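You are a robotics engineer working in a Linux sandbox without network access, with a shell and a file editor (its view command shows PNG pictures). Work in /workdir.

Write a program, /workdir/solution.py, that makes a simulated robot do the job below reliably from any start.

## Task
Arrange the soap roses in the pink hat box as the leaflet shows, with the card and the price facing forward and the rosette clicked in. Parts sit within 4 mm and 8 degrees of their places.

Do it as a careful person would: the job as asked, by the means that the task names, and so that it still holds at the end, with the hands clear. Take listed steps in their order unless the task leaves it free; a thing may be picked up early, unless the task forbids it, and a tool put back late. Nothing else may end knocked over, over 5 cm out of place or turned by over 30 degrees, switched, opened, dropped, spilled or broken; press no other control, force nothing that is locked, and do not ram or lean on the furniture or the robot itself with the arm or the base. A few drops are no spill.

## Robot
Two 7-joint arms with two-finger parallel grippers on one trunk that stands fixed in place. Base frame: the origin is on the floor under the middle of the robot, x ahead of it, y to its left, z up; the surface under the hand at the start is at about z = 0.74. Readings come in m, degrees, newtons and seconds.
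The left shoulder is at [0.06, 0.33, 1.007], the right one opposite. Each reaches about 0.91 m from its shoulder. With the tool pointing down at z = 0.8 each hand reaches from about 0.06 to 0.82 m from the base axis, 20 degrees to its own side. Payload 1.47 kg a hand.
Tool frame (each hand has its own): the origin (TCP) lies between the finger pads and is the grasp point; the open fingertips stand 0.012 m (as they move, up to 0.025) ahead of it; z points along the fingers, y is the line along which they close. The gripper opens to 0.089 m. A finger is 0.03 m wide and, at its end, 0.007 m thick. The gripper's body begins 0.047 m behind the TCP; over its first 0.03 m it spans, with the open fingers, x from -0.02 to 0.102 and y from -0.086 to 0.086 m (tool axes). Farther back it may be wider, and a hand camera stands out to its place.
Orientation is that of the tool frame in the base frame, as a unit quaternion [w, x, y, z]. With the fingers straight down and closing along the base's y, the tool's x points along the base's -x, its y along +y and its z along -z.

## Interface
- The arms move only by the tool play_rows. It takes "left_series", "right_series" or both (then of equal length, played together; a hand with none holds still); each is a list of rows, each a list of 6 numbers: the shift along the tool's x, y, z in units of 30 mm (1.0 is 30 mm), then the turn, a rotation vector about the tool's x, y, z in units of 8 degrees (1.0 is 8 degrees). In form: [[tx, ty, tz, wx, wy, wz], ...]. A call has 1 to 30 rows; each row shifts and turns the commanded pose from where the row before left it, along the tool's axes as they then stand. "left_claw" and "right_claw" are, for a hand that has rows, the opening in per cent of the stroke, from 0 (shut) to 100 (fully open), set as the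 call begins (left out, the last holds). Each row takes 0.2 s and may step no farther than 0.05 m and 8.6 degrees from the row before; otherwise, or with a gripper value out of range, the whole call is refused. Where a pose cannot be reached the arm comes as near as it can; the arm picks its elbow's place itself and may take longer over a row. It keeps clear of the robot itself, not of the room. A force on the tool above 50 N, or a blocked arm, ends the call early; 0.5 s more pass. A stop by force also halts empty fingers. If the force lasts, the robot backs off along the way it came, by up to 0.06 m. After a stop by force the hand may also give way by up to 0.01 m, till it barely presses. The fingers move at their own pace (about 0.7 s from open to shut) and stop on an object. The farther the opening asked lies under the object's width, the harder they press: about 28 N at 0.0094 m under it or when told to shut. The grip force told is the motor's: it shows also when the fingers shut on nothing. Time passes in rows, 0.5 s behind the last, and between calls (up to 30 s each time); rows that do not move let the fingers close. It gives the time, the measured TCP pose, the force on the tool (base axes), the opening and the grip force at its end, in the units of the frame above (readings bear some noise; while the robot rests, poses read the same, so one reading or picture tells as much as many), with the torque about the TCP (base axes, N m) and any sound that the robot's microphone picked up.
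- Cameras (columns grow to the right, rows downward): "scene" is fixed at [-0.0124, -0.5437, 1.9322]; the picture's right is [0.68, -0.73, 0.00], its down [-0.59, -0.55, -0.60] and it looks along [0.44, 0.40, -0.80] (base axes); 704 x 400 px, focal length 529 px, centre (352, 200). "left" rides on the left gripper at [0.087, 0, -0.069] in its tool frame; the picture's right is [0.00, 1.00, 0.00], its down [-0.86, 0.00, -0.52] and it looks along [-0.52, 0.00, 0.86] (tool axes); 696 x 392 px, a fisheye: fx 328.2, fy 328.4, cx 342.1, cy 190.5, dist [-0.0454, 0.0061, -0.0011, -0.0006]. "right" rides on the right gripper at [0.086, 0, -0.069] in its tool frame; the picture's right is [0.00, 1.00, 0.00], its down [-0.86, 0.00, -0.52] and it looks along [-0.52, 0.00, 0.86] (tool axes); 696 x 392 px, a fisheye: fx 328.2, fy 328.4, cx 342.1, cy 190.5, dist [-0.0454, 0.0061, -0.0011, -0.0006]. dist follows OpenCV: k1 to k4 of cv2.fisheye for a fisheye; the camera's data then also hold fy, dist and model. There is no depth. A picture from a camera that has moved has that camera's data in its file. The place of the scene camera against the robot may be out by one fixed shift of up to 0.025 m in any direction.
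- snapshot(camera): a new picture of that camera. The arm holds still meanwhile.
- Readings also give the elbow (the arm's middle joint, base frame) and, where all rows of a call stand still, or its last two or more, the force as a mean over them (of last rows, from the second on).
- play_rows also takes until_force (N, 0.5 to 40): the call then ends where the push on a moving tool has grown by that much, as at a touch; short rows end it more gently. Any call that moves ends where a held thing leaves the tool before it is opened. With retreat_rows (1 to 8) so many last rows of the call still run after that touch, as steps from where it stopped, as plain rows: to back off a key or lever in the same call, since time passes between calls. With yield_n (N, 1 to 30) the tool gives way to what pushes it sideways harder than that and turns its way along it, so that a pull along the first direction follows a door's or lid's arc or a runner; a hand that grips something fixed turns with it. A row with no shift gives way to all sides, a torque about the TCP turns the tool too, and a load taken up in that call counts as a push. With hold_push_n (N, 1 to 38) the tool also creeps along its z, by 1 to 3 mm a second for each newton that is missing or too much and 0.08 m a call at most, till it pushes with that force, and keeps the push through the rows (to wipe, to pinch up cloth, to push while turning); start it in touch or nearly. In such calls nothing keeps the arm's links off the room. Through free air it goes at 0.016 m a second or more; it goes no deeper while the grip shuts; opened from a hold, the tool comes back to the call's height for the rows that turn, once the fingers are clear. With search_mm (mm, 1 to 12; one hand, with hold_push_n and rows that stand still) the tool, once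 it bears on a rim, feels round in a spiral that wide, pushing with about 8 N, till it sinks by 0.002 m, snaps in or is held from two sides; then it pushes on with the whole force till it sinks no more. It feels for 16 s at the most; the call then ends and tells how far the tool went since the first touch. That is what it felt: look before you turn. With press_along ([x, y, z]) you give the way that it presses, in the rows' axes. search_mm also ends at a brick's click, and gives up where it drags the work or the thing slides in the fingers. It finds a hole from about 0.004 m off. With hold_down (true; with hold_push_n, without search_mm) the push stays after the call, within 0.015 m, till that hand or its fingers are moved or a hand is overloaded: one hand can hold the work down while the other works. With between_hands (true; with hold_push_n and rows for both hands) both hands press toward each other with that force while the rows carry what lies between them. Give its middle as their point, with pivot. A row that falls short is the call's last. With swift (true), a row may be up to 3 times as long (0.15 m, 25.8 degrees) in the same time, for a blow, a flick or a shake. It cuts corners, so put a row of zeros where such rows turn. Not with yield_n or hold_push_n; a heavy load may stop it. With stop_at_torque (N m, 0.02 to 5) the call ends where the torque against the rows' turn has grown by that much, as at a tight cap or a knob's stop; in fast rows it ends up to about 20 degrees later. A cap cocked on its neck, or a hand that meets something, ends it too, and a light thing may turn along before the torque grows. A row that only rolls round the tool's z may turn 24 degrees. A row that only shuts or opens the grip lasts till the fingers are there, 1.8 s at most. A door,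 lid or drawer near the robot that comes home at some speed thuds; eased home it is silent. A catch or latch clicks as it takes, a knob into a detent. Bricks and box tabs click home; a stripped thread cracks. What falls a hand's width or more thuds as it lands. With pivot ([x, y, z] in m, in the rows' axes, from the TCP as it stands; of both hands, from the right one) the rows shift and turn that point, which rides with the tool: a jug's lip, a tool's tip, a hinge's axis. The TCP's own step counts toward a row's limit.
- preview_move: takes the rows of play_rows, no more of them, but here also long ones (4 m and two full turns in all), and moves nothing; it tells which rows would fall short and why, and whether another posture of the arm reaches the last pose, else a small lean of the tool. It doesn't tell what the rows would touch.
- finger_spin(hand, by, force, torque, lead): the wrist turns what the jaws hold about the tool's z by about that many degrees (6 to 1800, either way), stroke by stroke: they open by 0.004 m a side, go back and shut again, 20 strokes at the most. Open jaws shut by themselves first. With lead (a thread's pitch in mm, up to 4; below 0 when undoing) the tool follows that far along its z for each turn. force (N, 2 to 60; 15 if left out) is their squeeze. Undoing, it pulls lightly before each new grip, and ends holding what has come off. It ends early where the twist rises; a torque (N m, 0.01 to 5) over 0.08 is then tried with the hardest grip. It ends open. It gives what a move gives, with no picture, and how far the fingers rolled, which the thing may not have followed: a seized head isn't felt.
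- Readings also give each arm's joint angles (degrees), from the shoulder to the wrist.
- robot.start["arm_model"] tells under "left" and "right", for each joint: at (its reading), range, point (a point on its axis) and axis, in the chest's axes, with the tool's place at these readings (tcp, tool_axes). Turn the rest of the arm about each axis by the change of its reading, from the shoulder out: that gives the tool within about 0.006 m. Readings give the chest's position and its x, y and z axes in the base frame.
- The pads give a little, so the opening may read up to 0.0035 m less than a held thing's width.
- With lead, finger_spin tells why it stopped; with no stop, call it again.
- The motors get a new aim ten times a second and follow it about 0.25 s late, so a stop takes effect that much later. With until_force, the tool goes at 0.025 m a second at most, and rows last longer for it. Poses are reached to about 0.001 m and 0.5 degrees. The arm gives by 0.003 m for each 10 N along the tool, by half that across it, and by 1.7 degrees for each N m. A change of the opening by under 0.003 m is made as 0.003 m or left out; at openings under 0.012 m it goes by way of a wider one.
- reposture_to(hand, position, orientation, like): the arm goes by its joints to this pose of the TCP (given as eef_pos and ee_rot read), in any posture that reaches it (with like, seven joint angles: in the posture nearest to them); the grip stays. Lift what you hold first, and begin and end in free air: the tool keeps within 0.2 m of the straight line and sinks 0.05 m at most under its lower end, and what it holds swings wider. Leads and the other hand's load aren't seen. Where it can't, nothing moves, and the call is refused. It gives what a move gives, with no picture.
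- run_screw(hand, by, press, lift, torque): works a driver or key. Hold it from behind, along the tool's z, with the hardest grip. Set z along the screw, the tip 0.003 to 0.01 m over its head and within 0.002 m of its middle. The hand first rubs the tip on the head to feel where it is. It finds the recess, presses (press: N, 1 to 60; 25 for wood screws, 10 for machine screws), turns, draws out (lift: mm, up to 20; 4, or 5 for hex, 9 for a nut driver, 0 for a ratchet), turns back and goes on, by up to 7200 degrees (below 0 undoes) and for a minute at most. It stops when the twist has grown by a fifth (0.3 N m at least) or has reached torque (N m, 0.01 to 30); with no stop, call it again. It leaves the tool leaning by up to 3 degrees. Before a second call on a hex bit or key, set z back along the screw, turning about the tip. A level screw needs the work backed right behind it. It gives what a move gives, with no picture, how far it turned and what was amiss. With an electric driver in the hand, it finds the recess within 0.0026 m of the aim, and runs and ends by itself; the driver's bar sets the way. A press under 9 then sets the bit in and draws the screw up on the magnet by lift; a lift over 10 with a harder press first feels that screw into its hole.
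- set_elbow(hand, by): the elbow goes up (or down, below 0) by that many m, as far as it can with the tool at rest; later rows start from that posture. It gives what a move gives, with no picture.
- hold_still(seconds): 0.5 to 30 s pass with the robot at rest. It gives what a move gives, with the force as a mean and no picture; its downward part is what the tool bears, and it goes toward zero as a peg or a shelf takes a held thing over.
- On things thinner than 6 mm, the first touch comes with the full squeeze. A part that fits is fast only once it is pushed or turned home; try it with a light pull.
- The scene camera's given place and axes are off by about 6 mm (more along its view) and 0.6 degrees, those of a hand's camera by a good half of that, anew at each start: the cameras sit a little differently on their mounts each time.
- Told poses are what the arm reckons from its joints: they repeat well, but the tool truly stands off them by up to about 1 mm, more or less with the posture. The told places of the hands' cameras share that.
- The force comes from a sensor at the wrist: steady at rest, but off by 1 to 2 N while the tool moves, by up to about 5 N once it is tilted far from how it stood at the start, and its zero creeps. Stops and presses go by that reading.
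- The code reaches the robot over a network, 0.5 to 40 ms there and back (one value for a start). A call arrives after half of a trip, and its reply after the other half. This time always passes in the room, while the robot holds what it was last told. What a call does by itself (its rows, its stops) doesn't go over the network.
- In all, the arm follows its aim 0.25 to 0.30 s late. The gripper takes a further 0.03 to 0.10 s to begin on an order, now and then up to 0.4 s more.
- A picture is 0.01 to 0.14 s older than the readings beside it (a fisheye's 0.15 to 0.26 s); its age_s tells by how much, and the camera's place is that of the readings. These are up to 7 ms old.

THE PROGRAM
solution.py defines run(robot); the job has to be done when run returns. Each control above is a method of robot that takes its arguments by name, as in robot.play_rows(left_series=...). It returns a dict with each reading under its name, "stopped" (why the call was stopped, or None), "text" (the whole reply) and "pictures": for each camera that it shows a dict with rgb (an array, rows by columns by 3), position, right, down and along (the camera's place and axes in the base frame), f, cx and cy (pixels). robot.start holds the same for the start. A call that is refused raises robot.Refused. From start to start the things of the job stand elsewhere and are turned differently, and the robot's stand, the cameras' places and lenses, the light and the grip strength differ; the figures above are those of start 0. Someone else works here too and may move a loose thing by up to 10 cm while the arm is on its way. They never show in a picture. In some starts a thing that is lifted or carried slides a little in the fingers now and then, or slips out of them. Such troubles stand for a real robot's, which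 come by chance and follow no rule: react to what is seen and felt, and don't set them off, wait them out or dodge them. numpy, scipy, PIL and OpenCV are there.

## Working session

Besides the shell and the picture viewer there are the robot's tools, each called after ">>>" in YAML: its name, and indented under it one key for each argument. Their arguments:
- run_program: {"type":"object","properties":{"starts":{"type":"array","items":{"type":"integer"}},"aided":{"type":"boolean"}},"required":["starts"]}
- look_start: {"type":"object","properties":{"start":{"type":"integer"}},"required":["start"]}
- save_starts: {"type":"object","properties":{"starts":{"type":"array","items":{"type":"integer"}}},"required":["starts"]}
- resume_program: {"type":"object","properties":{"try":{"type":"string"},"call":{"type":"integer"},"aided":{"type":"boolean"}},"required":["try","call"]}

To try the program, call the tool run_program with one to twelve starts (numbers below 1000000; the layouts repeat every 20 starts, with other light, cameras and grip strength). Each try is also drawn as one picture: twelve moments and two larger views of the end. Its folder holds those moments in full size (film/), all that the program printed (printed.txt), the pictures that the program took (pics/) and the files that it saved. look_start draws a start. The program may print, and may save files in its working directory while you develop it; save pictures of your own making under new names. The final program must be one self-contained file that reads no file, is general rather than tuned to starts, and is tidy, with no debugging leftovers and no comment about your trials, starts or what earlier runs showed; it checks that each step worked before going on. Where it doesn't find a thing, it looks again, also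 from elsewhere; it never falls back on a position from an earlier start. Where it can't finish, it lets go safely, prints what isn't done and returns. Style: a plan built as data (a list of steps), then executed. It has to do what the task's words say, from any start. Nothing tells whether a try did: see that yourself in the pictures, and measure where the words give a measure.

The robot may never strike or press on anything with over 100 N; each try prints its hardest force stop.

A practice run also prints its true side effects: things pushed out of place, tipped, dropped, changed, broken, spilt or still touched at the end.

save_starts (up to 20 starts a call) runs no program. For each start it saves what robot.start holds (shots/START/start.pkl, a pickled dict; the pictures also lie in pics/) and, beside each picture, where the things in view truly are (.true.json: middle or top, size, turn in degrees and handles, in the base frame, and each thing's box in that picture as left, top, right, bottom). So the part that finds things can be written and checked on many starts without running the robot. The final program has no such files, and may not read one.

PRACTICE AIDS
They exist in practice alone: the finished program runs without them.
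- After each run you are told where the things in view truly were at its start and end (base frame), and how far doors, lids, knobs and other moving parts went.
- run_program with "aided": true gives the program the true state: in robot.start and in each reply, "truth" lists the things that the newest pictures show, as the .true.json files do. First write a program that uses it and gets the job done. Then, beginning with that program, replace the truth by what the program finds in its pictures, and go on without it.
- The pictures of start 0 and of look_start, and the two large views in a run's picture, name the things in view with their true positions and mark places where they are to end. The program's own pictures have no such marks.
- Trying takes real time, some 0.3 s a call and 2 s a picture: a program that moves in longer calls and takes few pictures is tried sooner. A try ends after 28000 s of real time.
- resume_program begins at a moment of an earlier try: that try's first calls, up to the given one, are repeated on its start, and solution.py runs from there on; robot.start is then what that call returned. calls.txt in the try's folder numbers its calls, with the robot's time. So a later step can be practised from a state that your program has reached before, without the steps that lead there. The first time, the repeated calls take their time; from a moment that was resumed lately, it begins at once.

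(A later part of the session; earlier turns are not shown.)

```bash
cd /workdir && sed -n 1,330p src/70_job.py
```

```text
# ---------------------------------------------------------------- the job

# Where the left camera stands to look over the bench, and how far it looks back; the right one mirrors it.
SURVEY = [(0.47, 0.41, 0.34), (0.58, 0.46, 0), (0.77, 0.40, 0), (0.75, 0.13, 0), (0.57, 0.18, 0), (0.43, 0.11, 0.22)]
FINDERS = {
    'rose': find_roses,
    'rosette': lambda pictures, colour: find_rosette(pictures),
    'card': lambda pictures, colour: find_sheets(pictures, 'card', TABLE + 0.105, 0.056),
    'price': lambda pictures, colour: find_sheets(pictures, 'price', TABLE + 0.065, 0.042),
}
# How far a found thing may be off, along and about its own axes.
LYING_SLACK = {'rose': [0.004, 0.004, 0.004, 0.1, 0.1, 0], 'rosette': [0.004, 0.004, 0.004, 0.2, 0.2, 0.2]}
STANDING_SLACK = {'rose': [0.004, 0.004, 0.001, 0.02, 0.02, 0], 'rosette': LYING_SLACK['rosette'],
                  'card': [0.003, 0.003, 0.001, 0.03, 0.03, 0.08], 'price': [0.003, 0.003, 0.001, 0.03, 0.03, 0.08]}
# How far a held thing may be off, along and about the tool's axes, by the part that is held.
HELD_SLACK = {'stem': [0.002, 0.0015, 0.002, 0.02, 0.04, 0.02], 'post': [0.003, 0.0015, 0.003, 0.02, 0.12, 0.02],
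              'head': [0.002, 0.0007, 0.002, 0.06, 0.1, 0], 'rim': [0.003, 0.0005, 0.003, 0.01, 0.1, 0.05],
              'faces': [0.002, 0.0012, 0.002, 0.012, 0.05, 0.005]}
# A seated thing has play about this point on its z axis, by so much, and may show so far from its seat.
PLAY = {'rose': (0, [0.001, 0.001, 0.001, 0, 0, 0], 0.014), 'rosette': (0, [0.0005, 0.0005, 0.002, 0.05, 0.05, 0.25], 0.006),
        'price': (0.045, [0.0005, 0.0005, 0.001, 0.03, 0.03, 0.03], 0.007), 'card': (0.085, [0.001, 0.001, 0.001, 0.05, 0.05, 0.1], 0.01)}
# Where an opening is felt for, round the place where it is seen.
SEARCH = np.r_[[0 * Z], ring(0.0026, 6)[[0, 3, 1, 4, 2, 5]]]
# The axis that points down when a thing is laid on the bench.
RESTS = {'riser': -Z, 'rose': X, 'rosette': X, 'price': X, 'card': X}


@dataclass
class Transfer:
    thing: Thing
    arm: Arm
    grip: Grip
    move: Move
    cost: float


class Job:
    def __init__(self, robot, places):
        self.scene, self.places = Scene(), places
        self.arms = left, right = Arm(robot, 'left', self.scene), Arm(robot, 'right', self.scene)
        left.other, right.other = right, left
        self.box, self.snapped, self.troubles, self.rounds = None, False, [], 0

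    @property
    def holder(self):
        return next((arm for arm in self.arms if arm.load), None)

    @property
    def seated_riser(self):
        return next((thing for thing in self.scene.things if thing.kind == 'riser' and thing.place), None)

    def thing(self, kind):
        return next((thing for thing in self.scene.things if thing.kind == kind), None)

    def filling(self, place):
        return next((thing for thing in self.scene.things if thing.place is place), None)

    def seat_of(self, place):
        return self.thing(place.base).pose @ place.pose

    def troubles_with(self, thing):
        """How often picking something up has failed where this thing is."""
        return sum(norm(spot - thing.at) < 0.025 for spot in self.troubles)

    def nearest_arm(self, point):
        return self.arms[0 if point[1] > 0 else 1]

    # ---- looking

    def survey(self):
        pictures = []
        for arm in self.arms:
            arm.claw(0.0)
            arm.other.park()
            own = []
            for x, y, back in SURVEY:
                arm.go(frame([x, y * arm.side, 1.09], axes(-Z - back * X, -Y)) @ inverse(CAMERA))
                own.append(arm.look())
            if arm.camera.wood is None:
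                learn_wood(arm.camera, own)
            pictures += own
        if self.box is None:
            pose = find_box(pictures)
            if pose is None:
                raise Mishap('the box is not in sight')
            seen = np.array([self.calibrate(arm, pose) for arm in self.arms[::-1]])
            if norm(seen[0] - seen[1]) > 0.006:
                raise Mishap('the box moved while the cameras were set')
            for arm, at in zip(self.arms[::-1], seen):
                arm.correct(np.r_[seen.mean(0)[:2], FOAM] - at)
            if (pose := find_box(pictures)) is None:
                raise Mishap('the box is not in sight')
            self.box = Thing('box', pose)
            self.scene.things = [self.box]
        else:
            self.track_box(sorted(pictures, key=lambda picture: norm(picture.eye - self.box.at))[:4])
        if self.take_stock(pictures):
            self.take_stock(pictures + self.look_round())
        self.scene.learn_heights(pictures)

    def look_round(self):
        """Pictures of the bench all round the box's foot, each time from other places."""
        self.rounds += 1
        pictures = []
        for outward in ring(1, 8, first=17 * self.rounds):
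            foot = np.r_[self.box.at[:2], TABLE + 0.02] + (BOX_RADIUS + 0.03) * outward
            arm = self.nearest_arm(outward)
            with suppress(Mishap):
                arm.other.park()
                pictures.append(arm.view(foot, [-Z - 0.7 * outward], distance=0.22))
        return pictures

    def calibrate(self, arm, box):
        """Shows the box's holes to the hand's camera from sides and turns that differ as much as may be."""
        arm.other.park()
        ways, tools = vantages()
        tools = shifted(tools, box[:3, 3] - 0.23 * ways)[ways[:, 2] < -0.8]
        costs, pictures = np.zeros(len(tools)), []
        for _ in range(5):
            arm.attain(lambda: arm.choose(tools[:, None], costs, [(arm.balls(), 0.02)]), 'look')
            pictures.append(arm.look())
            costs += 6 * np.exp(-(apart(tools, arm.pose) / 50) ** 2)
        if (seen := calibrate(arm.camera, pictures, box)) is None:
            raise Mishap('the box moved while the cameras were set')
        return seen

    def take_stock(self, pictures):
        """Lists the loose things that are still needed; gives those of them that are not found."""
        things = self.scene.things = [thing for thing in self.scene.things if thing.place or thing is self.box]
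        if not self.thing('riser') and (pose := find_riser(pictures, self.box.pose)) is not None:
            things.append(Thing('riser', pose))
        needed = [(place.kind, place.colour) for place in self.places if not self.filling(place) and place.kind != 'riser']
        top = self.box.at + (0.05 if any(thing.kind == 'rose' for thing in things) else RIM) * Z
        screened = [picture.behind(top) for picture in pictures]
        found = [thing for kind, colour in dict.fromkeys(needed) for thing in FINDERS[kind](screened, colour)]
        self.scene.boards = find_boards(pictures, [thing for thing in found if thing.upright and thing.score > 0.35])
        for thing in found:
            on_board = any(part.distance(np.r_[thing.at[:2], TABLE]) < 0.005 for part in self.scene.boards)
            if thing.upright and not on_board or thing.at[0] > 0.87 or abs(thing.at[1]) > 0.54:
                thing.score /= 2
        for thing in sorted(found, key=lambda thing: -thing.score * 0.8 ** self.troubles_with(thing)):
            middle = thing.solids[0].pose[:3, 3]
            room = 0.03 if thing.kind in ('card', 'price') else 0.012
            taken = any(other.solids[0].distance(np.r_[middle[:2], other.solids[0].pose[2, 3]]) < (room if other is self.box else 0.012)
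                        for other in things)
            if (thing.kind, thing.colour) in needed and not taken and thing.score > 0.2:
                needed.remove((thing.kind, thing.colour))
                things.append(thing)
        if (rosette := self.thing('rosette')) and not rosette.place:
            self.orient(rosette, nearest_views(screened, rosette.at, 4))
        return needed

    def orient(self, rosette, pictures):
        """Finds the way that the pin of the lying rosette points."""
        middle = rosette.solids[0].pose[:3, 3]
        sight = Sight(rosette.coats, pictures, rosette.pose, step=0.0008)
        starts = [frame(middle, axes(way, -Z)) @ frame(-SOLIDS['rosette'][0].pose[:3, 3]) for way in ring(1, 8)]
        poses = np.array([sight.fit(pose, [0.003] * 3 + [0.3] * 3, shifted(pose, middle - pose[:3, 3]), 12) for pose in starts])
        rosette.pose = poses[sight.score(poses).argmax()]

    def locate(self, thing, pictures):
        """Measures a thing that is about where it was thought to be."""
        holder = self.holder if thing.held else None
        if thing.kind == 'riser':
            pose, count = fit_ring(pictures, INNER_HOLES, thing.pose, [0.01, 0.01, 0.005, 0.05, 0.05, 0.2])
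            found = count >= 6
        else:
            sight = Sight(thing.coats, pictures, thing.pose)
            slack = HELD_SLACK[thing.held] if holder else STANDING_SLACK[thing.kind] if thing.upright else LYING_SLACK[thing.kind]
            pose = sight.fit(thing.pose, slack, holder.pads if holder else None)
            match = sight.match(pose)
            found = match.mean(0).min() > (0.3 if thing.held == 'head' else 0.45) and match[-1].max() > 0.3
        if not found:
            raise Mishap(f'the {thing.name} is not where it was expected')
        thing.pose = pose
        if holder:
            holder.hold(thing, holder.grip)

    def measure_box(self, pictures):
        """The box's pose by its open holes, and how many of the holes in sight bear that out and how many do not."""
        holes, riser = OUTER_HOLES, self.seated_riser
        sightings = [(picture, find_holes(picture, self.box.at + 0.014 * Z, 0.11)) for picture in pictures]
        if riser:
            holes = np.r_[holes, carry(inverse(self.box.pose) @ riser.pose, np.r_[INNER_HOLES, [TUBE * Z]])]
            sightings += [(picture, find_holes(picture, riser.at + TUBE * Z, 0.02, 'paper')) for picture in pictures]
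        level = shifted(self.box.pose, (FOAM - self.box.at[2]) * Z)
        pose, count = fit_holes(sightings, holes, level, np.array([0.002, 0.002, 0.0003, 0, 0, 0.005]))
        return pose, count, sum(len(pixels) for _, pixels in sightings) - count

    def align(self, pictures):
        """Corrects the place of the box and all in it; tells whether the pictures show it there."""
        pose, agree, disagree = self.measure_box(pictures)
        if agree > disagree:
            self.move_box(pose)
        return agree > disagree

    def register(self, picture):
        """Corrects a picture's place by the box's holes, so that what it shows is measured from the box."""
        pose, agree, disagree = self.measure_box([picture])
        if agree > disagree + 1:
            picture.told = self.box.pose @ inverse(pose) @ picture.told
        return picture

    def track_box(self, pictures):
        """Finds the box after it may have been shifted and turned: roughly by its colours, then by its holes."""
        before, step, swings = self.box.pose, 0.004, np.arange(-42, 43, 3)
        placed = [thing for thing in self.scene.things if thing.place]
        roses = [thing for thing in placed if thing.kind == 'rose']
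        marks = [(rose.colour, rose.at + ring(0.014, 6, 0.03)) for rose in roses]
        marks += [('satin', thing.solids[0].pose[:3, 3] + ring(0.006, 8)) for thing in placed if thing.kind == 'rosette']
        marks += [('box', carry(before, POCKET_TOP))]
        for foam in (ring(0.088, 20), ring(0.045, 10, RISER_HEIGHT * bool(self.seated_riser))):
            marks += [('foam', np.array([point for point in carry(before, foam) if all(norm((point - rose.at)[:2]) > 0.035 for rose in roses)]))]
        shifts, scores = level_grid(0, 0.26, step), -0.01 * np.abs(swings)[:, None, None]
        for colour, points in [mark for mark in marks if len(mark[1])]:
            shade = vote(pictures, colour, shifts + np.r_[self.box.at[:2], points[0, 2]])
            scores = scores + np.array([gather(shade, (points - self.box.at) @ turn(Z, swing).T, step) for swing in swings])
        k, i, j = np.unravel_index((scores * (norm(shifts) < 0.13)).argmax(), scores.shape)
        pose = frame(self.box.at + shifts[i, j], turn(Z, swings[k]) @ before[:3, :3])
        fitted = fit_ring(pictures, OUTER_HOLES, pose, [0.01, 0.01, 0.0005, 0, 0, 0.1], 0.02)[0]
        if all(thing.kind == 'riser' for thing in placed):
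            fitted = box_front(pictures, fitted)
        for trial in (fitted, pose, before):
            self.move_box(trial)
            if self.align(pictures):
                return True
        return False

    def find_box_again(self, arm):
        arm.other.park()
        for _ in range(2):
            if self.track_box([arm.view(self.box.at, [-Z + 0.25 * side * Y], distance=0.27) for side in (1, -1)]):
                return
        raise Mishap('the box is not in sight')

    def move_box(self, pose):
        change = pose @ inverse(self.box.pose)
        for thing in self.scene.things:
            if thing.place or thing is self.box:
                thing.pose = change @ thing.pose

    # ---- planning

    def plan_take(self, arm, thing, grip):
        """The best way in to the thing and up again: hover, near, grip, lifted."""
        held = bool(thing.held)
        tools = (thing.pose @ grip.rolls[:, None] @ grip.holds).reshape(-1, 4, 4)
        costs = np.tile(grip.costs, len(grip.rolls)) + (0 if held else (angle(tools[:, :3, 2], -Z) / 35) ** 2)
        paths = np.stack([tools @ frame(-0.055 * Z), tools @ frame(-0.025 * Z), tools, shifted(tools, (0 if held else 0.05) * Z)], 1)
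        spheres = gripper_balls(grip.opened)
        needs = [(spheres, 0.008), (spheres, 0.0005), (spheres, 0.0005), (spheres, -0.01)]
        return arm.choose(paths, costs, needs, ignore=[] if held else [arm.other])

    def plan_put(self, arm, place, hold):
        """The best way down to the place for a thing with this hold: hover, let go."""
        seating = place.seating
        tools = self.seat_of(place) @ spins(seating.turns) @ hold
        paths = np.stack([shifted(tools, seating.hover * Z), shifted(tools, max(seating.drop, 0) * Z)], 1)
        spheres = gripper_balls(LAST_GRIPS[place.kind].loose)
        return arm.choose(paths, np.zeros(len(tools)), [(spheres, 0.012), (spheres, -0.001)], ignore=[arm.other])

    def last_grip(self, arm, place):
        """The grip by which this arm can put a thing in the place; each hold bears the cost of that."""
        grip = LAST_GRIPS[place.kind]
        puts = [self.plan_put(arm, place, hold) for hold in grip.holds]
        return replace(grip, costs=grip.costs + [put.cost if put else np.inf for put in puts])

    def plan_transfer(self, place, things):
        """Which thing goes to the place, by which hands and with which grips."""
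        lasts, plans = {arm: self.last_grip(arm, place) for arm in self.arms}, []
        for thing in things:
            troubles = self.troubles_with(thing)
            for arm in self.arms:
                ways = [(lasts[arm], 4 * troubles + (0 if thing.upright else 5))]
                if not thing.upright:
                    ways += [(grip, 4 * troubles + 1 + lasts[arm.other].costs.min()) for grip in FIRST_GRIPS.get(thing.kind, [])]
                    ways += [(grip, 2 * troubles + 10) for grip in ASIDE_GRIPS.get(thing.kind, [])]
                for grip, more in ways:
                    if more < min([np.inf] + [plan.cost for plan in plans]) and (move := self.plan_take(arm, thing, grip)):
                        plans.append(Transfer(thing, arm, grip, move, move.cost + more))
            if any(plan.cost < 5 for plan in plans):
                break
        return min(plans, key=lambda plan: plan.cost, default=None)

    # ---- picking up

    def side_views(self, arm, thing, move, count):
        """Pictures from beside the line of sight that the hand will have when it hovers over the thing."""
        hover = move.poses[0]
        sight = unit(thing.at - carry(hover, CAMERA[:3, 3]))
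        wishes = [sight + side * 0.8 * hover[:3, 1] for side in (1, -1)]
        return [arm.view(thing.at, some, move, [thing]) for some in ([wishes] if count == 1 else [wishes[:1], wishes[1:]])]

    def close_on(self, arm, thing, grip):
        """Goes in to the measured thing and shuts the fingers."""
        move = arm.attain(lambda: self.plan_take(arm, thing, grip), f'grip the {thing.name}')
        arm.claw(grip.opened)
        if arm.slide(move.poses[2], guard=4) > 0.003 and arm.slide(move.poses[2], guard=4) > 0.003:
            arm.slide(move.poses[0])
            arm.barred.append(move.poses[0])
            raise Mishap(f'the fingers met something at the {thing.name}')
        arm.claw(grip.shut)
        if not grip.feels[0] < arm.width < grip.feels[1]:
            arm.claw(grip.opened)
            arm.slide(move.poses[0])
            raise Mishap(f'the fingers missed the {thing.name}')
        if grip.sits is not None:
            thing.pose = arm.pose @ inverse(grip.sits[move.option % len(grip.sits)])
        arm.hold(thing, grip)
        return move

    def pick_up(self, arm, thing, grip, move):
        """Measures the thing from the side and from above, grips it and lifts it."""
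        arm.other.park()
        pictures = self.side_views(arm, thing, move, 1 if thing.kind == 'rose' else 2)
        if thing.kind == 'rosette' and not thing.upright:
            self.orient(thing, pictures)
        arm.attain(lambda: self.plan_take(arm, thing, grip), f'grip the {thing.name}')
        arm.claw(grip.opened)
        self.locate(thing, pictures + [arm.look()])
        arm.slide(self.close_on(arm, thing, grip).poses[3])

    def fetch(self, place):
        """Gets a thing for the place into a hand that can put it in."""
        if not self.holder:
            things = [thing for thing in self.scene.things if place.takes(thing) and not thing.place]
            if not things:
                raise Mishap('it is not in sight')
            plan = self.plan_transfer(place, sorted(things, key=lambda thing: (not thing.upright, norm(thing.at - self.box.at))))
            if plan is None:
```

```bash
cd /workdir && sed -n 331,600p src/70_job.py; cat src/90_plan.py dev/hooks.py
```

```text
                raise Mishap('no hand can bring it there')
            self.troubles.append(plan.thing.at.copy())
            self.pick_up(plan.arm, plan.thing, plan.grip, plan.move)
            self.troubles.pop()
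            if any(plan.grip is grip for grip in ASIDE_GRIPS.get(place.kind, [])):
                self.set_down(plan.arm)
                raise Mishap(f'the {plan.thing.name} lay badly and was moved to a free spot')
        if self.holder.load.held != LAST_GRIPS[place.kind].part:
            self.hand_over(self.holder, self.last_grip(self.holder.other, place))
        return self.holder

    def plan_offer(self, giver, grip):
        """Where the giver holds its thing out aslant, so that the other hand can take it from above."""
        held = inverse(giver.held_at)
        options = grid([0.39, 0.45], [0.08, 0.2, -0.02], [0.94, 1.0], [50, 70], [0, -30, 30], [0, -30, 30])
        poses = np.array([frame([x, y * giver.side, z], axes(turn(Z, swing) @ turn(X, slope * giver.side) @ -Z, -Z)
                                @ turn(Z, roll - azimuth(held[:3, 2]))) for x, y, z, slope, swing, roll in options])
        costs = np.abs(options - options[0]) @ [4, 4, 6, 0.01, 0.015, 0.015]
        costs += 2 * (norm((poses[:, :3, 3] - self.box.at)[:, :2]) < BOX_RADIUS + 0.05)
        paths = np.stack([poses @ held, poses @ held @ frame(-0.06 * Z)], 1)
        for _ in range(10):
            offer = giver.choose(paths, costs, [(giver.balls(), 0.03), (giver.balls(), 0.015)])
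            if offer is None:
                break
            with giver.as_if(offer):
                move = self.plan_take(giver.other, giver.load, grip)
            if move:
                return offer
            costs += 3 * np.exp(-(apart(poses, poses[offer.option]) / 25) ** 2)
        return None

    def hand_over(self, giver, grip):
        thing, taker = giver.load, giver.other
        taker.park()
        offer = giver.attain(lambda: self.plan_offer(giver, grip), f'hold out the {thing.name}')
        wishes = [0.7 * side * giver.pose[:3, 1] - Z for side in (1, -1)]
        pictures = [taker.view(thing.solids[0].pose[:3, 3], wishes, self.plan_take(taker, thing, grip), [thing])]
        if thing.kind == 'rosette':
            taker.attain(lambda: self.plan_take(taker, thing, grip), f'take the {thing.name}')
            taker.claw(grip.opened)
            pictures.append(taker.look())
        self.locate(thing, pictures)
        self.close_on(taker, thing, grip)
        giver.let_go()
        giver.slide(offer.poses[1])
        giver.park()

    # ---- putting in

    def inspect(self, arm, swing):
        """Two pictures of the held thing that the other hand's camera takes from the side."""
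        kind, front = arm.load.kind, self.box.pose[:3, 0]
        target = carry(arm.load.pose, (0.06 if kind == 'card' else 0.02) * Z)
        if kind == 'price':
            # White paper shows best with the foam behind it.
            pictures = [arm.other.view(target, [turn(Z, swing / 3 + by) @ -front - 0.95 * Z]) for by in (35 * arm.side, -35 * arm.side)]
        else:
            sides = [side * unit(arm.pose[:3, 1] * [1, 1, 0]) for side in (1, -1)]
            firsts = ring(1, 12) if kind != 'rosette' and not swing else [turn(Z, swing + by) @ side for side in sides for by in (-25, 25)]
            pictures = [arm.other.view(target, np.array(firsts) - 0.45 * Z)]
            first = unit((target - pictures[0].eye) * [1, 1, 0])
            pictures.append(arm.other.view(target, [turn(Z, by) @ first - 0.45 * Z for by in (-90, -75, 75, 90)]))
        arm.other.park()
        return pictures

    def feel_in(self, arm, place, tool):
        """Lowers the held thing to where the tool has it seated, unless it comes to bear on the opening's rim."""
        seating = place.seating
        arm.slide(shifted(tool, (seating.meets + 0.005) * Z), guard=4)
        arm.aim, unloaded = arm.pose, arm.force
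        arm.probe(shifted(tool, seating.inside * Z), guard=6)
        if arm.touched or (arm.force - unloaded)[2] > 2:
            arm.slide(shifted(tool, (seating.meets + 0.005) * Z))
            return False
        short = arm.probe(shifted(tool, seating.drop * Z))
        if short > 0.003 - min(seating.drop, 0):
            arm.probe(shifted(arm.aim, -short * Z), guard=7)
        if seating.rest:
            arm.probe(shifted(arm.aim, -seating.rest * unit(self.seat_of(place)[:3, 2] * [1, 1, 0])))
        return True

    def seat(self, arm, place):
        """Lowers the held thing into its place and lets go. A rose gives in the fingers, so it is measured anew after each miss."""
        thing, searched = arm.load, False
        for attempt, swing in enumerate((0, 35, -35, 0)):
            arm.other.park()
            move = arm.attain(lambda: self.plan_put(arm, place, inverse(arm.held_at)), f'put the {thing.name} in')
            pictures = [] if thing.kind == 'riser' else self.inspect(arm, swing)
            searched = not self.align([arm.look()]) and not searched
            if searched:
                self.find_box_again(arm.other)
                continue
            if pictures:
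                self.locate(thing, [self.register(picture) for picture in pictures])
            tool = self.seat_of(place) @ spins(place.seating.turns)[move.option] @ inverse(arm.held_at)
            offsets = SEARCH[:1] if thing.kind in ('rose', 'card') and attempt < 2 else SEARCH
            if any(self.feel_in(arm, place, shifted(tool, offset)) for offset in offsets):
                arm.let_go()
                thing.pose, thing.place = self.seat_of(place), place
                arm.slide(shifted(arm.aim, 0.06 * Z))
                return thing
            arm.slide(shifted(tool, place.seating.hover * Z))
        raise Mishap(f'the {thing.name} does not go in')

    def shows(self, thing, pictures):
        """Whether the pictures show the thing in its place."""
        if not self.align(pictures) and len(pictures) > 1:
            self.track_box(pictures)
        if thing.kind == 'riser':
            thing.pose, count = fit_ring(pictures, INNER_HOLES, thing.pose, [0.01, 0.01, 0.005, 0.05, 0.05, 0.2])
            seated = count >= 6 and norm(thing.at - self.seat_of(thing.place)[:3, 3]) < 0.004 and angle(thing.pose[:3, 2], Z) < 3
            level = frame(np.r_[thing.at[:2], self.box.at[2] + RISER_HEIGHT], turn(Z, azimuth(thing.pose[:3, 0])))
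            thing.pose = fit_ring(pictures, INNER_HOLES, level, [0.01, 0.01, 0, 0, 0, 0.2])[0]
            return seated
        seat, (pivot, slack, within) = self.seat_of(thing.place), PLAY[thing.kind]
        sight = Sight(thing.coats, pictures, seat)
        pose = sight.fit(seat, slack, seat @ frame(pivot * Z))
        if thing.kind == 'rosette':
            thing.pose = pose
        return sight.match(pose).max(0).min() > 0.55 and norm(pose[:3, 3] - seat[:3, 3]) < within

    def verify(self, arm, thing):
        """Checks that the thing stays in its place; a doubt is settled by closer looks."""
        if thing.kind == 'rose' and self.shows(thing, [arm.look()]):
            return
        ahead = -self.box.pose[:3, 0] * {'price': 0.7, 'card': 0.35}.get(thing.kind, 0.1)
        aside = self.box.pose[:3, 1]
        for swing in (0.35, 0.15):
            if self.shows(thing, [arm.view(thing.at, [ahead + side * swing * aside - Z], ignore=[thing], distance=0.18) for side in (1, -1)]):
                return
        self.scene.forget(thing)
        raise Mishap(f'the {thing.name} is not in its place')

    def put(self, place):
        arm = self.fetch(place)
        arm.heard = ''
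        thing = self.seat(arm, place)
        self.snapped |= thing.kind == 'rosette' and 'snap' in arm.heard
        self.verify(arm, thing)

    def click_in(self):
        """Takes the loose rosette by its post, turns it to the front and pushes it down till it snaps."""
        def plan(arm):
            tools, seated = rosette.pose @ BY_POST.holds, self.seat_of(IN_SOCKET) @ BY_POST.holds
            paths = np.stack([shifted(tools, 0.05 * Z), tools, seated], 1)
            return arm.choose(paths, BY_POST.costs, [(gripper_balls(BY_POST.opened), 0.0005)] * 3, ignore=[rosette, self.box, arm.other])

        if self.snapped:
            return
        if not (rosette := self.filling(IN_SOCKET)):
            raise Mishap('the rosette is not in its socket')
        arm = min(self.arms, key=lambda arm: (not plan(arm), norm(arm.pose[:3, 3] - rosette.at)))
        arm.other.park()
        self.verify(arm, rosette)
        arm.attain(lambda: plan(arm), 'press the rosette')
        arm.claw(BY_POST.opened)
        if not self.align([arm.look()]):
            raise Mishap('the box is not where it was expected')
        move, arm.heard = arm.attain(lambda: plan(arm), 'press the rosette'), ''
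        with self.gripping(arm, BY_POST, move.poses[1]):
            arm.slide(shifted(move.poses[2], 0.003 * Z), guard=6)
            for force in (8, 15, 22, 29):
                if 'snap' not in arm.heard:
                    arm.probe(shifted(move.poses[2], -0.001 * force * Z), guard=force)
        self.snapped = 'snap' in arm.heard
        self.verify(arm, rosette)
        if not self.snapped:
            raise Mishap('the rosette does not click in')

    @contextmanager
    def gripping(self, arm, grip, tool):
        """Goes down to a part of the box, grips it for a while and goes up again."""
        try:
            if arm.slide(tool, guard=4) > 0.003:
                raise Mishap(f'the fingers met something at the {grip.part}')
            arm.claw(grip.shut)
            if not grip.feels[0] < arm.width < grip.feels[1]:
                raise Mishap(f'the fingers missed the {grip.part}')
            yield
        finally:
            arm.load = None
            arm.claw(grip.loose)
            arm.slide(shifted(arm.aim, 0.06 * Z))

    # ---- the box's turn, and mending

    def face_box(self):
        """Turns the box by its key if its front does not face the robot."""
        def swing():
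            return wrap(180 - azimuth(self.box.pose[:3, 0]))

        if abs(swing()) > 25:
            self.turn_box(swing())
        if abs(swing()) > 25:
            raise Mishap('the box still faces away')

    def turn_box(self, swing):
        """Lifts the box a little by its key and turns it on the spot."""
        def plan():
            tools = (box.pose @ BY_KEY.rolls[:, None] @ BY_KEY.holds).reshape(-1, 4, 4)
            ways = [np.array([frame(box.at + 0.01 * Z, turn(Z, share * by)) @ frame(-box.at) for share in np.linspace(0, 1, 7)])
                    for by in (swing, swing - 360 * np.sign(swing))]
            paths = np.concatenate([np.concatenate([shifted(tools, 0.06 * Z)[:, None], tools[:, None], way @ tools[:, None]], 1) for way in ways])
            costs = np.concatenate([np.tile(BY_KEY.costs, len(BY_KEY.rolls)) + extra for extra in (0, 1)])
            return arm.choose(paths, costs, [(gripper_balls(BY_KEY.opened), 0.005)] * paths.shape[1], ignore=[box])

        box, arm = self.box, self.nearest_arm(self.box.at)
        self.find_box_again(arm)
        arm.attain(plan, 'turn the box')
        arm.claw(BY_KEY.opened)
        if not self.align([arm.look()]):
            raise Mishap('the box is not where it was expected')
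        move = arm.attain(plan, 'turn the box')
        try:
            with self.gripping(arm, BY_KEY, move.poses[1]):
                arm.hold(box, BY_KEY)
                for pose in move.poses[2:]:
                    arm.slide(pose)
                arm.slide(shifted(arm.aim, -0.011 * Z), guard=5)
        finally:
            box.pose = frame(np.r_[box.at[:2], FOAM], turn(Z, azimuth(box.pose[:3, 0])))
        pose = find_box([arm.view(box.at, [-Z + 0.4 * side * Y], distance=0.22) for side in (1, -1)])
        if pose is None:
            raise Mishap('the box is not in sight')
        box.pose = pose

    def plan_set_down(self, arm):
        """A way to lay the held thing low on a free part of the bench: hover, just above it."""
        thing, spheres = arm.load, arm.balls()
        spots = grid(np.arange(0.3, 0.6, 0.03), np.arange(-0.48, 0.5, 0.04), [TABLE + 0.07])
        costs = 100 * (0.07 - self.scene.distance(spots, [thing])) + 2 * norm(spots - [0.36, 0.2 * arm.side, TABLE])
        spots, costs = spots[np.argsort(costs)[:8]] * [1, 1, 0], np.sort(costs)[:8]
        tools = np.concatenate([frame(R=axes(way, Y + 0.1 * X)) @ spins(12) for way in vantages()[0][::12]])
        lows = carry(tools, spheres[:, :3])[..., 2] - spheres[:, 3] - RACKS * (spheres[:, 2] < -0.03)
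        tools = shifted(tools, (TABLE + 0.004 - lows.min(1))[:, None] * Z)
        middles = (tools @ arm.held_at @ SOLIDS[thing.kind][0].pose)[:, :3, 3]
        rests = (middles[:, 2] - TABLE) / 0.008 + (angle((tools @ arm.held_at)[:, :3, :3] @ RESTS[thing.kind], -Z) / 30) ** 2 * (thing.kind != 'rose')
        tools = np.concatenate([shifted(tools, spot - middles * [1, 1, 0]) for spot in spots])
        paths = np.stack([shifted(tools, 0.07 * Z), tools], 1)
        return arm.choose(paths, (costs[:, None] + rests).ravel(), [(spheres, 0.012), (spheres, 0.0)])

    def set_down(self, arm):
        arm.other.park()
        move = arm.attain(lambda: self.plan_set_down(arm), f'set the {arm.load.name} down')
        arm.slide(shifted(move.poses[1], -0.002 * Z), guard=4)
        arm.let_go()
        arm.slide(arm.aim @ frame(-0.05 * Z))

    def recover(self, place):
        """Gets to know again where everything is. A held thing is kept for another try; a sheet is not laid flat."""
        arm = self.holder
        if arm and place and place.takes(arm.load) and arm.load.retries < (TRIES if arm.grip.part == 'faces' else 1):
            arm.load.retries += 1
            self.find_box_again(arm.other)
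            return
        if arm:
            self.set_down(arm)
        self.survey()

    def finish(self):
        if self.holder:
            self.set_down(self.holder)
        for arm in self.arms:
            arm.park()
# ---------------------------------------------------------------- the plan

TRIES, MOST_MISHAPS = 6, 30


@dataclass(eq=False)
class Step:
    """Stages are taken in their order; within a stage a step that fails is put off behind the others."""
    stage: int
    name: str
    action: object
    place: Place = None


def far_first(places):
    return sorted(enumerate(places, 1), key=lambda numbered: numbered[1].pose[0, 3])


PLAN = [
    Step(0, 'look over the bench', Job.survey),
    Step(1, 'turn the box to the front', Job.face_box),
    Step(2, 'riser on the key', Job.put, ON_KEY),
    Step(3, 'rosette in its socket', Job.put, IN_SOCKET),
    Step(4, 'rosette clicked in', Job.click_in),
    Step(5, 'price in its pocket', Job.put, IN_POCKET),
    *[Step(6, f'{place.colour} rose in outer hole {k}', Job.put, place) for k, place in far_first(IN_FOAM)],
    *[Step(7, f'red rose in inner hole {k}', Job.put, place) for k, place in far_first(IN_RISER)],
    Step(8, 'card in the tube', Job.put, IN_TUBE),
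    Step(9, 'hands clear', Job.finish),
]


def run(robot):
    job = Job(robot, [step.place for step in PLAN if step.place])
    finished, failures, shaken = set(), Counter(), False

    def is_done(step):
        return job.filling(step.place) if step.place else step in finished

    def is_due(step):
        if step.action == Job.survey or step.action == Job.finish:
            return failures[step] < TRIES
        has_base = job.box and (not step.place or step.place.base == 'box' or job.seated_riser)
        return has_base and failures[step] < TRIES and failures.total() < MOST_MISHAPS

    def urgency(step):
        in_hand = job.holder and step.place and step.place.takes(job.holder.load)
        return step.stage, not in_hand, failures[step]

    while due := [step for step in PLAN if not is_done(step) and is_due(step)]:
        step = min(due, key=urgency)
        try:
            if shaken and step.action not in (Job.survey, Job.finish):
                job.recover(step.place)
            step.action(job, *[step.place] if step.place else [])
            finished.add(step)
            shaken = False
        except (Mishap, robot.Refused) as mishap:
            print(f'{step.name}: {mishap}')
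            failures[step] += 1
            shaken = True
    for step in PLAN:
        if not is_done(step):
            print('not done:', step.name)

# ================= dev hooks
import time, pickle, traceback, builtins, json
_tl=open('truth.txt','w')
np.set_printoptions(precision=4,suppress=True,linewidth=220)
DEV=dict(n=0,calls=0,t=0,t0=time.time(),truth=[],rt=0.0,job=None,pics=[],first=0)
_log=open('log.txt','w')
def say(*a):
    builtins.print('[%d %.0fs %.0fr]'%(DEV['calls'],DEV['t'],time.time()-DEV['t0']),*a,file=_log,flush=True)
def print(*a):
    say('!!',*a); builtins.print(DEV['calls'],*a)
class Spy:
    def __init__(s,r): s.r=r; s.start=r.start; s.Refused=r.Refused
    def __getattr__(s,k):
        def f(**a):
            t0=time.time()
            try: r=getattr(s.r,k)(**a)
            except s.Refused as e: say('REFUSED',k,str(e)[:100],{q:np.round(v,3).tolist() if q!='hand' else v for q,v in a.items() if 'series' not in q},DEV.get(a.get('hand'))); raise
            finally: DEV['calls']+=1; DEV['rt']+=time.time()-t0
            DEV['t']=r.get('t',DEV['t'])
            for h in ('left','right'): DEV[h]=r.get(h+'_joint angles',DEV.get(h))
            if r.get('truth'): DEV['truth']=r['truth']; _tl.write(json.dumps([DEV['calls'],DEV['t'],r['truth']],default=list)+'\n'); _tl.flush()
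            DEV['box']=next((t for t in r.get('truth') or [] if t['name']=='pink hat box'),DEV.get('box'))
            for q in r:
                if 'leant' in q: say('!! LEANT',q)
            if r.get('stopped') or r.get('heard'): say('  stop:',k,str(r.get('stopped')).split(': ')[-1][:40],r.get('heard'),r.get('left_wrist_force'),r.get('right_wrist_force'))
            return r
        return f
def _wrap(cls,name,after=None,before=None):
    f=getattr(cls,name)
    def g(s,*a,**k):
        if before: before(s,*a,**k)
        r=f(s,*a,**k)
        if after: after(s,r,*a,**k)
        return r
    setattr(cls,name,g)
def _overlay(S,pose):
    out=[]
    for p in S.patches:
        im=np.ascontiguousarray(p.picture.read(p.picture.rgb,p.points)[:,:,::-1]); g=np.clip(p.gain[0]*127+128,0,255).astype(np.uint8); two=[]
        for im in (np.clip(im*1.3,0,255).astype(np.uint8),cv2.cvtColor(g,cv2.COLOR_GRAY2BGR)):
            for coat,col in list(zip(S.coats,((255,255,0),(0,255,255),(255,0,0))))[::-1]:
                for b in coat.bodies: cv2.polylines(im,[cv2.convexHull(np.round(p.project(pose[None],b)[0]*16).astype(np.int32))],True,col,1,cv2.LINE_AA,4)
            two.append(im)
        out.append(np.vstack(two))
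    return np.hstack(out)
def _err(p):
    if not DEV['truth']: return ''
    t=min(DEV['truth'],key=lambda t:norm(np.array(t['centre'])-p)); return 'true-est %s %s'%(t['name'],((np.array(t['centre'])-p)*1000).round(1))
_wrap(Scene,'learn_heights',lambda s,r,*a: say('  wall',s.wall))
def _fit(s,r,pose,slack,about=None,rounds=22):
    if rounds<20: return
    d=inverse(pose)@r; DEV['n']+=1; name='fit_%04d_%d.jpg'%(DEV['calls'],DEV['n'])
    say('  fit',name,s.coats[-1].colour,'at',r[:3,3],'moved',(d[:3,3]*1000).round(1),np.degrees(Rotation.from_matrix(d[:3,:3]).as_rotvec()).round(1),'match',s.match(r).T.round(2).tolist(),_err(r[:3,3]))
    cv2.imwrite(name,_overlay(s,r))
    if DEV.get('keep'): pickle.dump(dict(pics=[_pic(p.picture) for p in s.patches],pose=r,start=pose,colours=[c.colour for c in s.coats]),open(name[:-4]+'.pkl','wb'))
def _pic(p):
    q=object.__new__(Picture); d={k:v for k,v in p.__dict__.items() if k in ('opening','told','focal','centre','lens','size')}
    return dict(d,png=cv2.imencode('.png',p.rgb)[1],offset=p.camera.offset,wood=p.camera.wood)
_wrap(Sight,'fit',_fit)
def _slide(s,r,target,guard=None,pace=1):
    if r>0.002 or pace<.01: say('  slide',s.name,guard,'to',target[:3,3],'short %.1f'%(r*1000),'ang %.1f'%apart(s.pose,target))
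_wrap(Arm,'slide',_slide)
_wrap(Arm,'claw',lambda s,r,w: abs(s.width-w)>.0006 and say('  claw',s.name,w,s.width))
def _swing(s,r,goal,pose=None):
    e=s.kinematics.forward(np.array([s.q,goal]))[2][:,3]
    if not r or norm(e[0]-e[1])>.12 or abs(s.q[6]-goal[6])>.7: say('  swing off',s.name,r,np.degrees(s.q-goal).round(),'elbow',(e[0]-e[1]).round(2),'q',np.degrees(s.q).round())
_wrap(Arm,'swing',_swing)
_wrap(Job,'plan_transfer',lambda s,r,place,things: say('PLAN',place.kind,place.colour,place.pose[:2,3],r and (r.thing.at,'up' if r.thing.upright else 'lying',r.arm.name,r.grip.part,r.grip.opened,round(r.cost,1))))
_wrap(Job,'measure_box',lambda s,r,*a,**k: say('  box',r[1:],((r[0][:3,3]-s.box.at)*1000).round(1),'%.2f'%wrap(azimuth(r[0][:3,0])-azimuth(s.box.pose[:3,0]))))
_wrap(Job,'take_stock',lambda s,r,*a,**k: say('STOCK',*['\n   %s %s %.2f %s'%(t.name,t.at.round(3),t.score,'^'*bool(t.upright)) for t in s.scene.things if not t.place]))
_wrap(Job,'track_box',lambda s,r,*a,**k: say('  TRACK',r,s.box.at,'%.1f'%azimuth(s.box.pose[:3,0])))
_wrap(Job,'shows',lambda s,r,t,p: (not r or t.kind!='rose') and say('  shows',t.name,len(p),r,t.at))
_wrap(Job,'set_down',None,lambda s,arm: say('SETDOWN',arm.name,arm.load.name))
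_wrap(Job,'feel_in',lambda s,r,arm,place,tool: say('  feel',r,'f',arm.force,'h %.1f'%((arm.pose[2,3]-tool[2,3])*1000)))
def _audit(s):
    if s.holder or not s.box or DEV.get('audited'): return
    DEV['audited']=1
    try:
        arm=s.nearest_arm(s.box.at); arm.other.park(); f,l=s.box.pose[:3,0],s.box.pose[:3,1]
        P=[arm.view(s.box.at+.06*Z+.04*f,[-.8*f+.3*l-Z],distance=.24),arm.view(s.box.at+.06*Z+.03*f,[-Z],distance=.26)]
        cv2.imwrite('audit.jpg',np.vstack([p.rgb[:,130:570,::-1] for p in P]))
        say('AUDIT box az %.0f'%azimuth(f))
    except Mishap as e: say('audit',e)
PLAN.insert(-1,Step(8.5,'audit',_audit))
_cal=calibrate
def calibrate(*a):
    r=_cal(*a); say('CAL',r,a[0].offset[:3,3]*1000); return r
_run=run
def run(robot):
    try: _run(Spy(robot))
    except Exception: print(traceback.format_exc())
    import resource; print('end: sim %.0f s, real %.0f s, of it robot %.0f s, %d MB'%(DEV['t'],time.time()-DEV['t0'],DEV['rt'],resource.getrusage(resource.RUSAGE_SELF).ru_maxrss//1024))
```

```bash
cd /workdir && cat t24.py; echo ------; cat t21.py; echo ------; cat t23.py; echo -----; cat dv.py; cat mk.py ed.py lg.sh
```

```text
from dv import *
import re
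exec(src())
C=[]
for d in sorted(glob.glob('runs/03[12]_*')):
    L=open(d+'/log.txt').read().split('\n'); 
    for i,l in enumerate(L):
        m=re.search(r'fit (fit_\d+_\d+)\.jpg white at \[\s*(\S+)\s+(\S+)\s+(\S+?)\s*\]',l)
        if m and .9<float(m.group(4))<.94 and 'feel' in ''.join(L[i:i+5]): C.append((d[9:],kept(f'{d}/{m.group(1)}.pkl',globals())))
def plates(g): return [grid([-.0008,.0008],[-.021-g,.021+g],[.008,.028+g]),grid([-.0008,.0008],[-.015-g,.015+g],[.02,.058+g])]
rows=[]
for g,slack in ((.003,[.002,.0004,.002,.004,.05,.004]),(.002,[.002,.0004,.002,.004,.05,.004])):
  out=[]
  for d,(P,pose,start) in C:
    about=start@frame([0,0,-.007],axes(Z,Y))
    S=Sight([Coat('white',plates(0),2,('satin',)),Coat('white',plates(g),-1,('satin',)),Coat('white',plates(-g),-1,('satin',))],P,start)
    w=S.fit(start,slack,about); tip=lambda p:(carry(inverse(start)@p,.058*Z)-.058*Z)*1000
    out.append(tip(w)); 
    if g==.003: print(d,tip(pose).round(1),tip(w).round(1),'%.1f'%apart(w,start),S.match(w).T.round(2).tolist())
  print(g,np.mean(out,0),np.std(out,0))
------
from dv import *
import json,re,sys
exec(src())
def cases(pat='runs/032_*'):
    for d in sorted(glob.glob(pat)):
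        T={}
        for l in open(d+'/truth.txt'):
            c,t,tr=json.loads(l); T[c]=tr
        L=open(d+'/log.txt').read().split('\n')
        for l in L:
            m=re.search(r'fit (fit_(\d+)_\d+)\.jpg (\w+) at \[\s*(\S+)\s+(\S+)\s+(\S+?)\s*\]',l)
            if m: yield d,m.group(1),m.group(3),np.array([float(m.group(k)) for k in (4,5,6)]),T.get(int(m.group(2)),[]),l
if __name__=='__main__':
    E=[]
    for d,f,col,at,tr,l in cases():
        if col in('pink','cream','red') and at[2]>.9 and tr:
            P,pose,start=kept(f'{d}/{f}.pkl',globals())
            t=min(tr,key=lambda t:norm(np.array(t['centre'])-at)); c=np.array(t['centre'])
            if norm(c-at)>.05: continue
            about=start@frame([0,0,.022],axes(-X,Z))
            S=Sight([Coat('stem',STEM,1.0,(col,)),Coat(col,HEAD,.15,('stem',))],P,start,margin=.035)
            n=S.fit(start,HELD_SLACK['stem'],about); w=S.fit(start,np.array(HELD_SLACK['stem'])*[4,1,4,1,7,1],about)
            sc=S.score(np.array([n,w]))
            e=[norm(c-p[:3,3])*1000 for p in (start,pose,n,w)]; E.append(e+[sc[1]-sc[0]])
            if max(e)>5: print(d[5:],f,col,np.round(e,1),'gain %.0f'%(sc[1]-sc[0]),S.match(n).round(2),S.match(w).round(2),'%.0f'%apart(w,start))
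    E=np.array(E); print(len(E),np.median(E,0),np.percentile(E,90,axis=0))
------
from dv import *
import re,ast
exec(src())
R=log(20)['start']; K={h:Kinematics(R['arm_model'][h],np.array(R['chest position'])) for h in('left','right')}
seen=set()
for f in sorted(glob.glob('runs/03[12]_*/log.txt')):
    for l in open(f):
        if 'REFUSED reposture' in l:
            d=ast.literal_eval(l[l.index('{'):l.index('}')+1]); now=ast.literal_eval(l[l.index('}')+1:].strip())
            key=(f,tuple(np.round(d['position'],1)))
            if key in seen: continue
            seen.add(key)
            q=np.radians([now,d['like']]); T,D,J=K[d['hand']].forward(q)
            print(f[9:17],l.split()[0],d['hand'][0],'tcp',T[0,:3,3].round(2),T[1,:3,3].round(2),'j5',J[0,4].round(2),J[1,4].round(2),'j7',J[1,6].round(2),'q',np.degrees(q[1]).round().astype(int))
-----
import pickle,glob,cv2,numpy as np,os
from mont import mont
np.set_printoptions(precision=4,suppress=True,linewidth=200)
def src(*names):
    return ''.join(open(f).read()+'\n\n' for f in sorted(glob.glob('/workdir/src/*.py')) if not names or os.path.basename(f)[:2] in names)
def log(s):
    return pickle.load(open(sorted(glob.glob(f'/workdir/runs/*_start{s}/log.pkl'))[-1],'rb'))
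def bgr(rgb): return np.ascontiguousarray(rgb[:,:,::-1])
def truth(L):
    T={}
    for t in L['start']['truth']+[t for v in L['views'] for t in v['truth']]:
        if not any(k[0]==t['name'] and np.linalg.norm(np.array(k[1])-t['centre'])<0.005 for k in T): T[(t['name'],tuple(t['centre']))]=t
    return list(T.values())
def pics(L,G,tags=('survey','cal')):
    cams={h:G['Camera']() for h in ('left','right')}
    P=[]
    for v in L['views']:
        if v['tag'] in tags:
            p=G['Picture'](v['pic'],cams[v['hand']],v['reading'][v['hand']+'_grip_width']); p.hand=v['hand']; p.tag=v['tag']; p.reading=v['reading']; P.append(p)
    for h in cams: G['learn_wood'](cams[h],[p for p in P if p.hand==h and p.tag=='survey'])
    return P,cams

COL=dict(wood=(40,60,80),stem=(0,255,0),foam=(0,110,0),cream=(255,255,255),pink=(255,0,255),red=(0,0,255),box=(200,150,200))
def classes(p):
    o=sum(p.map(k)[...,None]*np.array(c) for k,c in COL.items())+(1-p.seen)[...,None]*(bgr(p.rgb)*1.5+[60,0,0])
    return np.clip(o,0,255).astype(np.uint8)
def calibrated(s,G,tags=('survey','cal')):
    L=log(s); P,cams=pics(L,G,tags); e,box,ris=pickle.load(open('/workdir/cal.pkl','rb'))[s]
    for h,c in cams.items(): c.error=e[h]; c.offset=G['nudged'](np.eye(4),e[h])
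    return L,P,box,ris
def overlay(S,pose,scale=1):
    out=[]
    for p in S.patches:
        im=bgr(p.picture.read(p.picture.rgb,p.points)); g=np.clip(p.gain[0]*127+128,0,255).astype(np.uint8)
        for im in (np.clip(im*1.3,0,255).astype(np.uint8),cv2.cvtColor(g,cv2.COLOR_GRAY2BGR)):
            im=cv2.resize(im,None,fx=scale,fy=scale,interpolation=cv2.INTER_CUBIC)
            for coat,col in list(zip(S.coats,((255,255,0),(0,255,255),(255,0,0))))[::-1]:
                for b in coat.bodies:
                    cv2.polylines(im,[cv2.convexHull(np.round(((p.project(pose[None],b)[0]+.5)*scale-.5)*16).astype(np.int32))],True,col,1,cv2.LINE_AA,4)
            out.append(im)
    return out
def kept(f,G):
    d=pickle.load(open(f,'rb')); P=[]
    for k in d['pics']:
        p=object.__new__(G['Picture']); p.__dict__.update({a:b for a,b in k.items() if a not in('png','offset','wood')})
        p.rgb=cv2.imdecode(k['png'],1); p.maps={}; p.screen=None; p.camera=G['Camera'](); p.camera.offset=k['offset']; p.camera.wood=k['wood']; P.append(p)
    return P,d['pose'],d['start']
def sheet(rows,name='v/a.png'):
    rows=[np.hstack([cv2.copyMakeBorder(i,0,max(j.shape[0] for j in r)-i.shape[0],0,0,0) for i in r]) for r in rows]
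    w=max(r.shape[1] for r in rows); cv2.imwrite(name,np.vstack([cv2.copyMakeBorder(r,0,0,0,w-r.shape[1],0) for r in rows]))
def shot(f,G,cam,opening=0.04):
    import json
    d=json.load(open(f[:-4]+'.json')); d['rgb']=bgr(cv2.imread(f)); return G['Picture'](d,cam,opening)
import sys
from dv import src
s=src().rstrip()+'\n'
if 'final' not in sys.argv:
    s+=open('dev/hooks.py').read()
    for f in sys.argv[1:]: s+='\n'+(open(f).read() if f.endswith('.py') else f)+'\n'
open('solution.py','w').write(s); compile(s,'solution.py','exec'); print(len(s.splitlines()),'lines')
def sub(p,*pairs):
    s=open(p).read()
    for a,b in zip(pairs[::2],pairs[1::2]):
        assert a in s,(p,a)
        s=s.replace(a,b)
    open(p,'w').write(s)
def between(p,a,b,new):
    s=open(p).read(); i=s.index(a); j=s.index(b,i) if b else len(s)
    open(p,'w').write(s[:i]+new+s[j:])
#!/bin/bash
# lg.sh run start [from] [to]
grep -v "^   [a-z]" runs/$1_start$2/log.txt | awk -v a=${3:-0} -v b=${4:-99999} '{n=substr($1,2)+0; if ($1 !~ /^\[/ || (n>=a && n<=b)) print}' | sed -e 's/stopped in row [0-9]* (\([a-z]*\) hand): the force on the tool changed.*got/touch/' -e 's/np.float64//g; s/array//g; s/  */ /g' | cut -c1-250
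```

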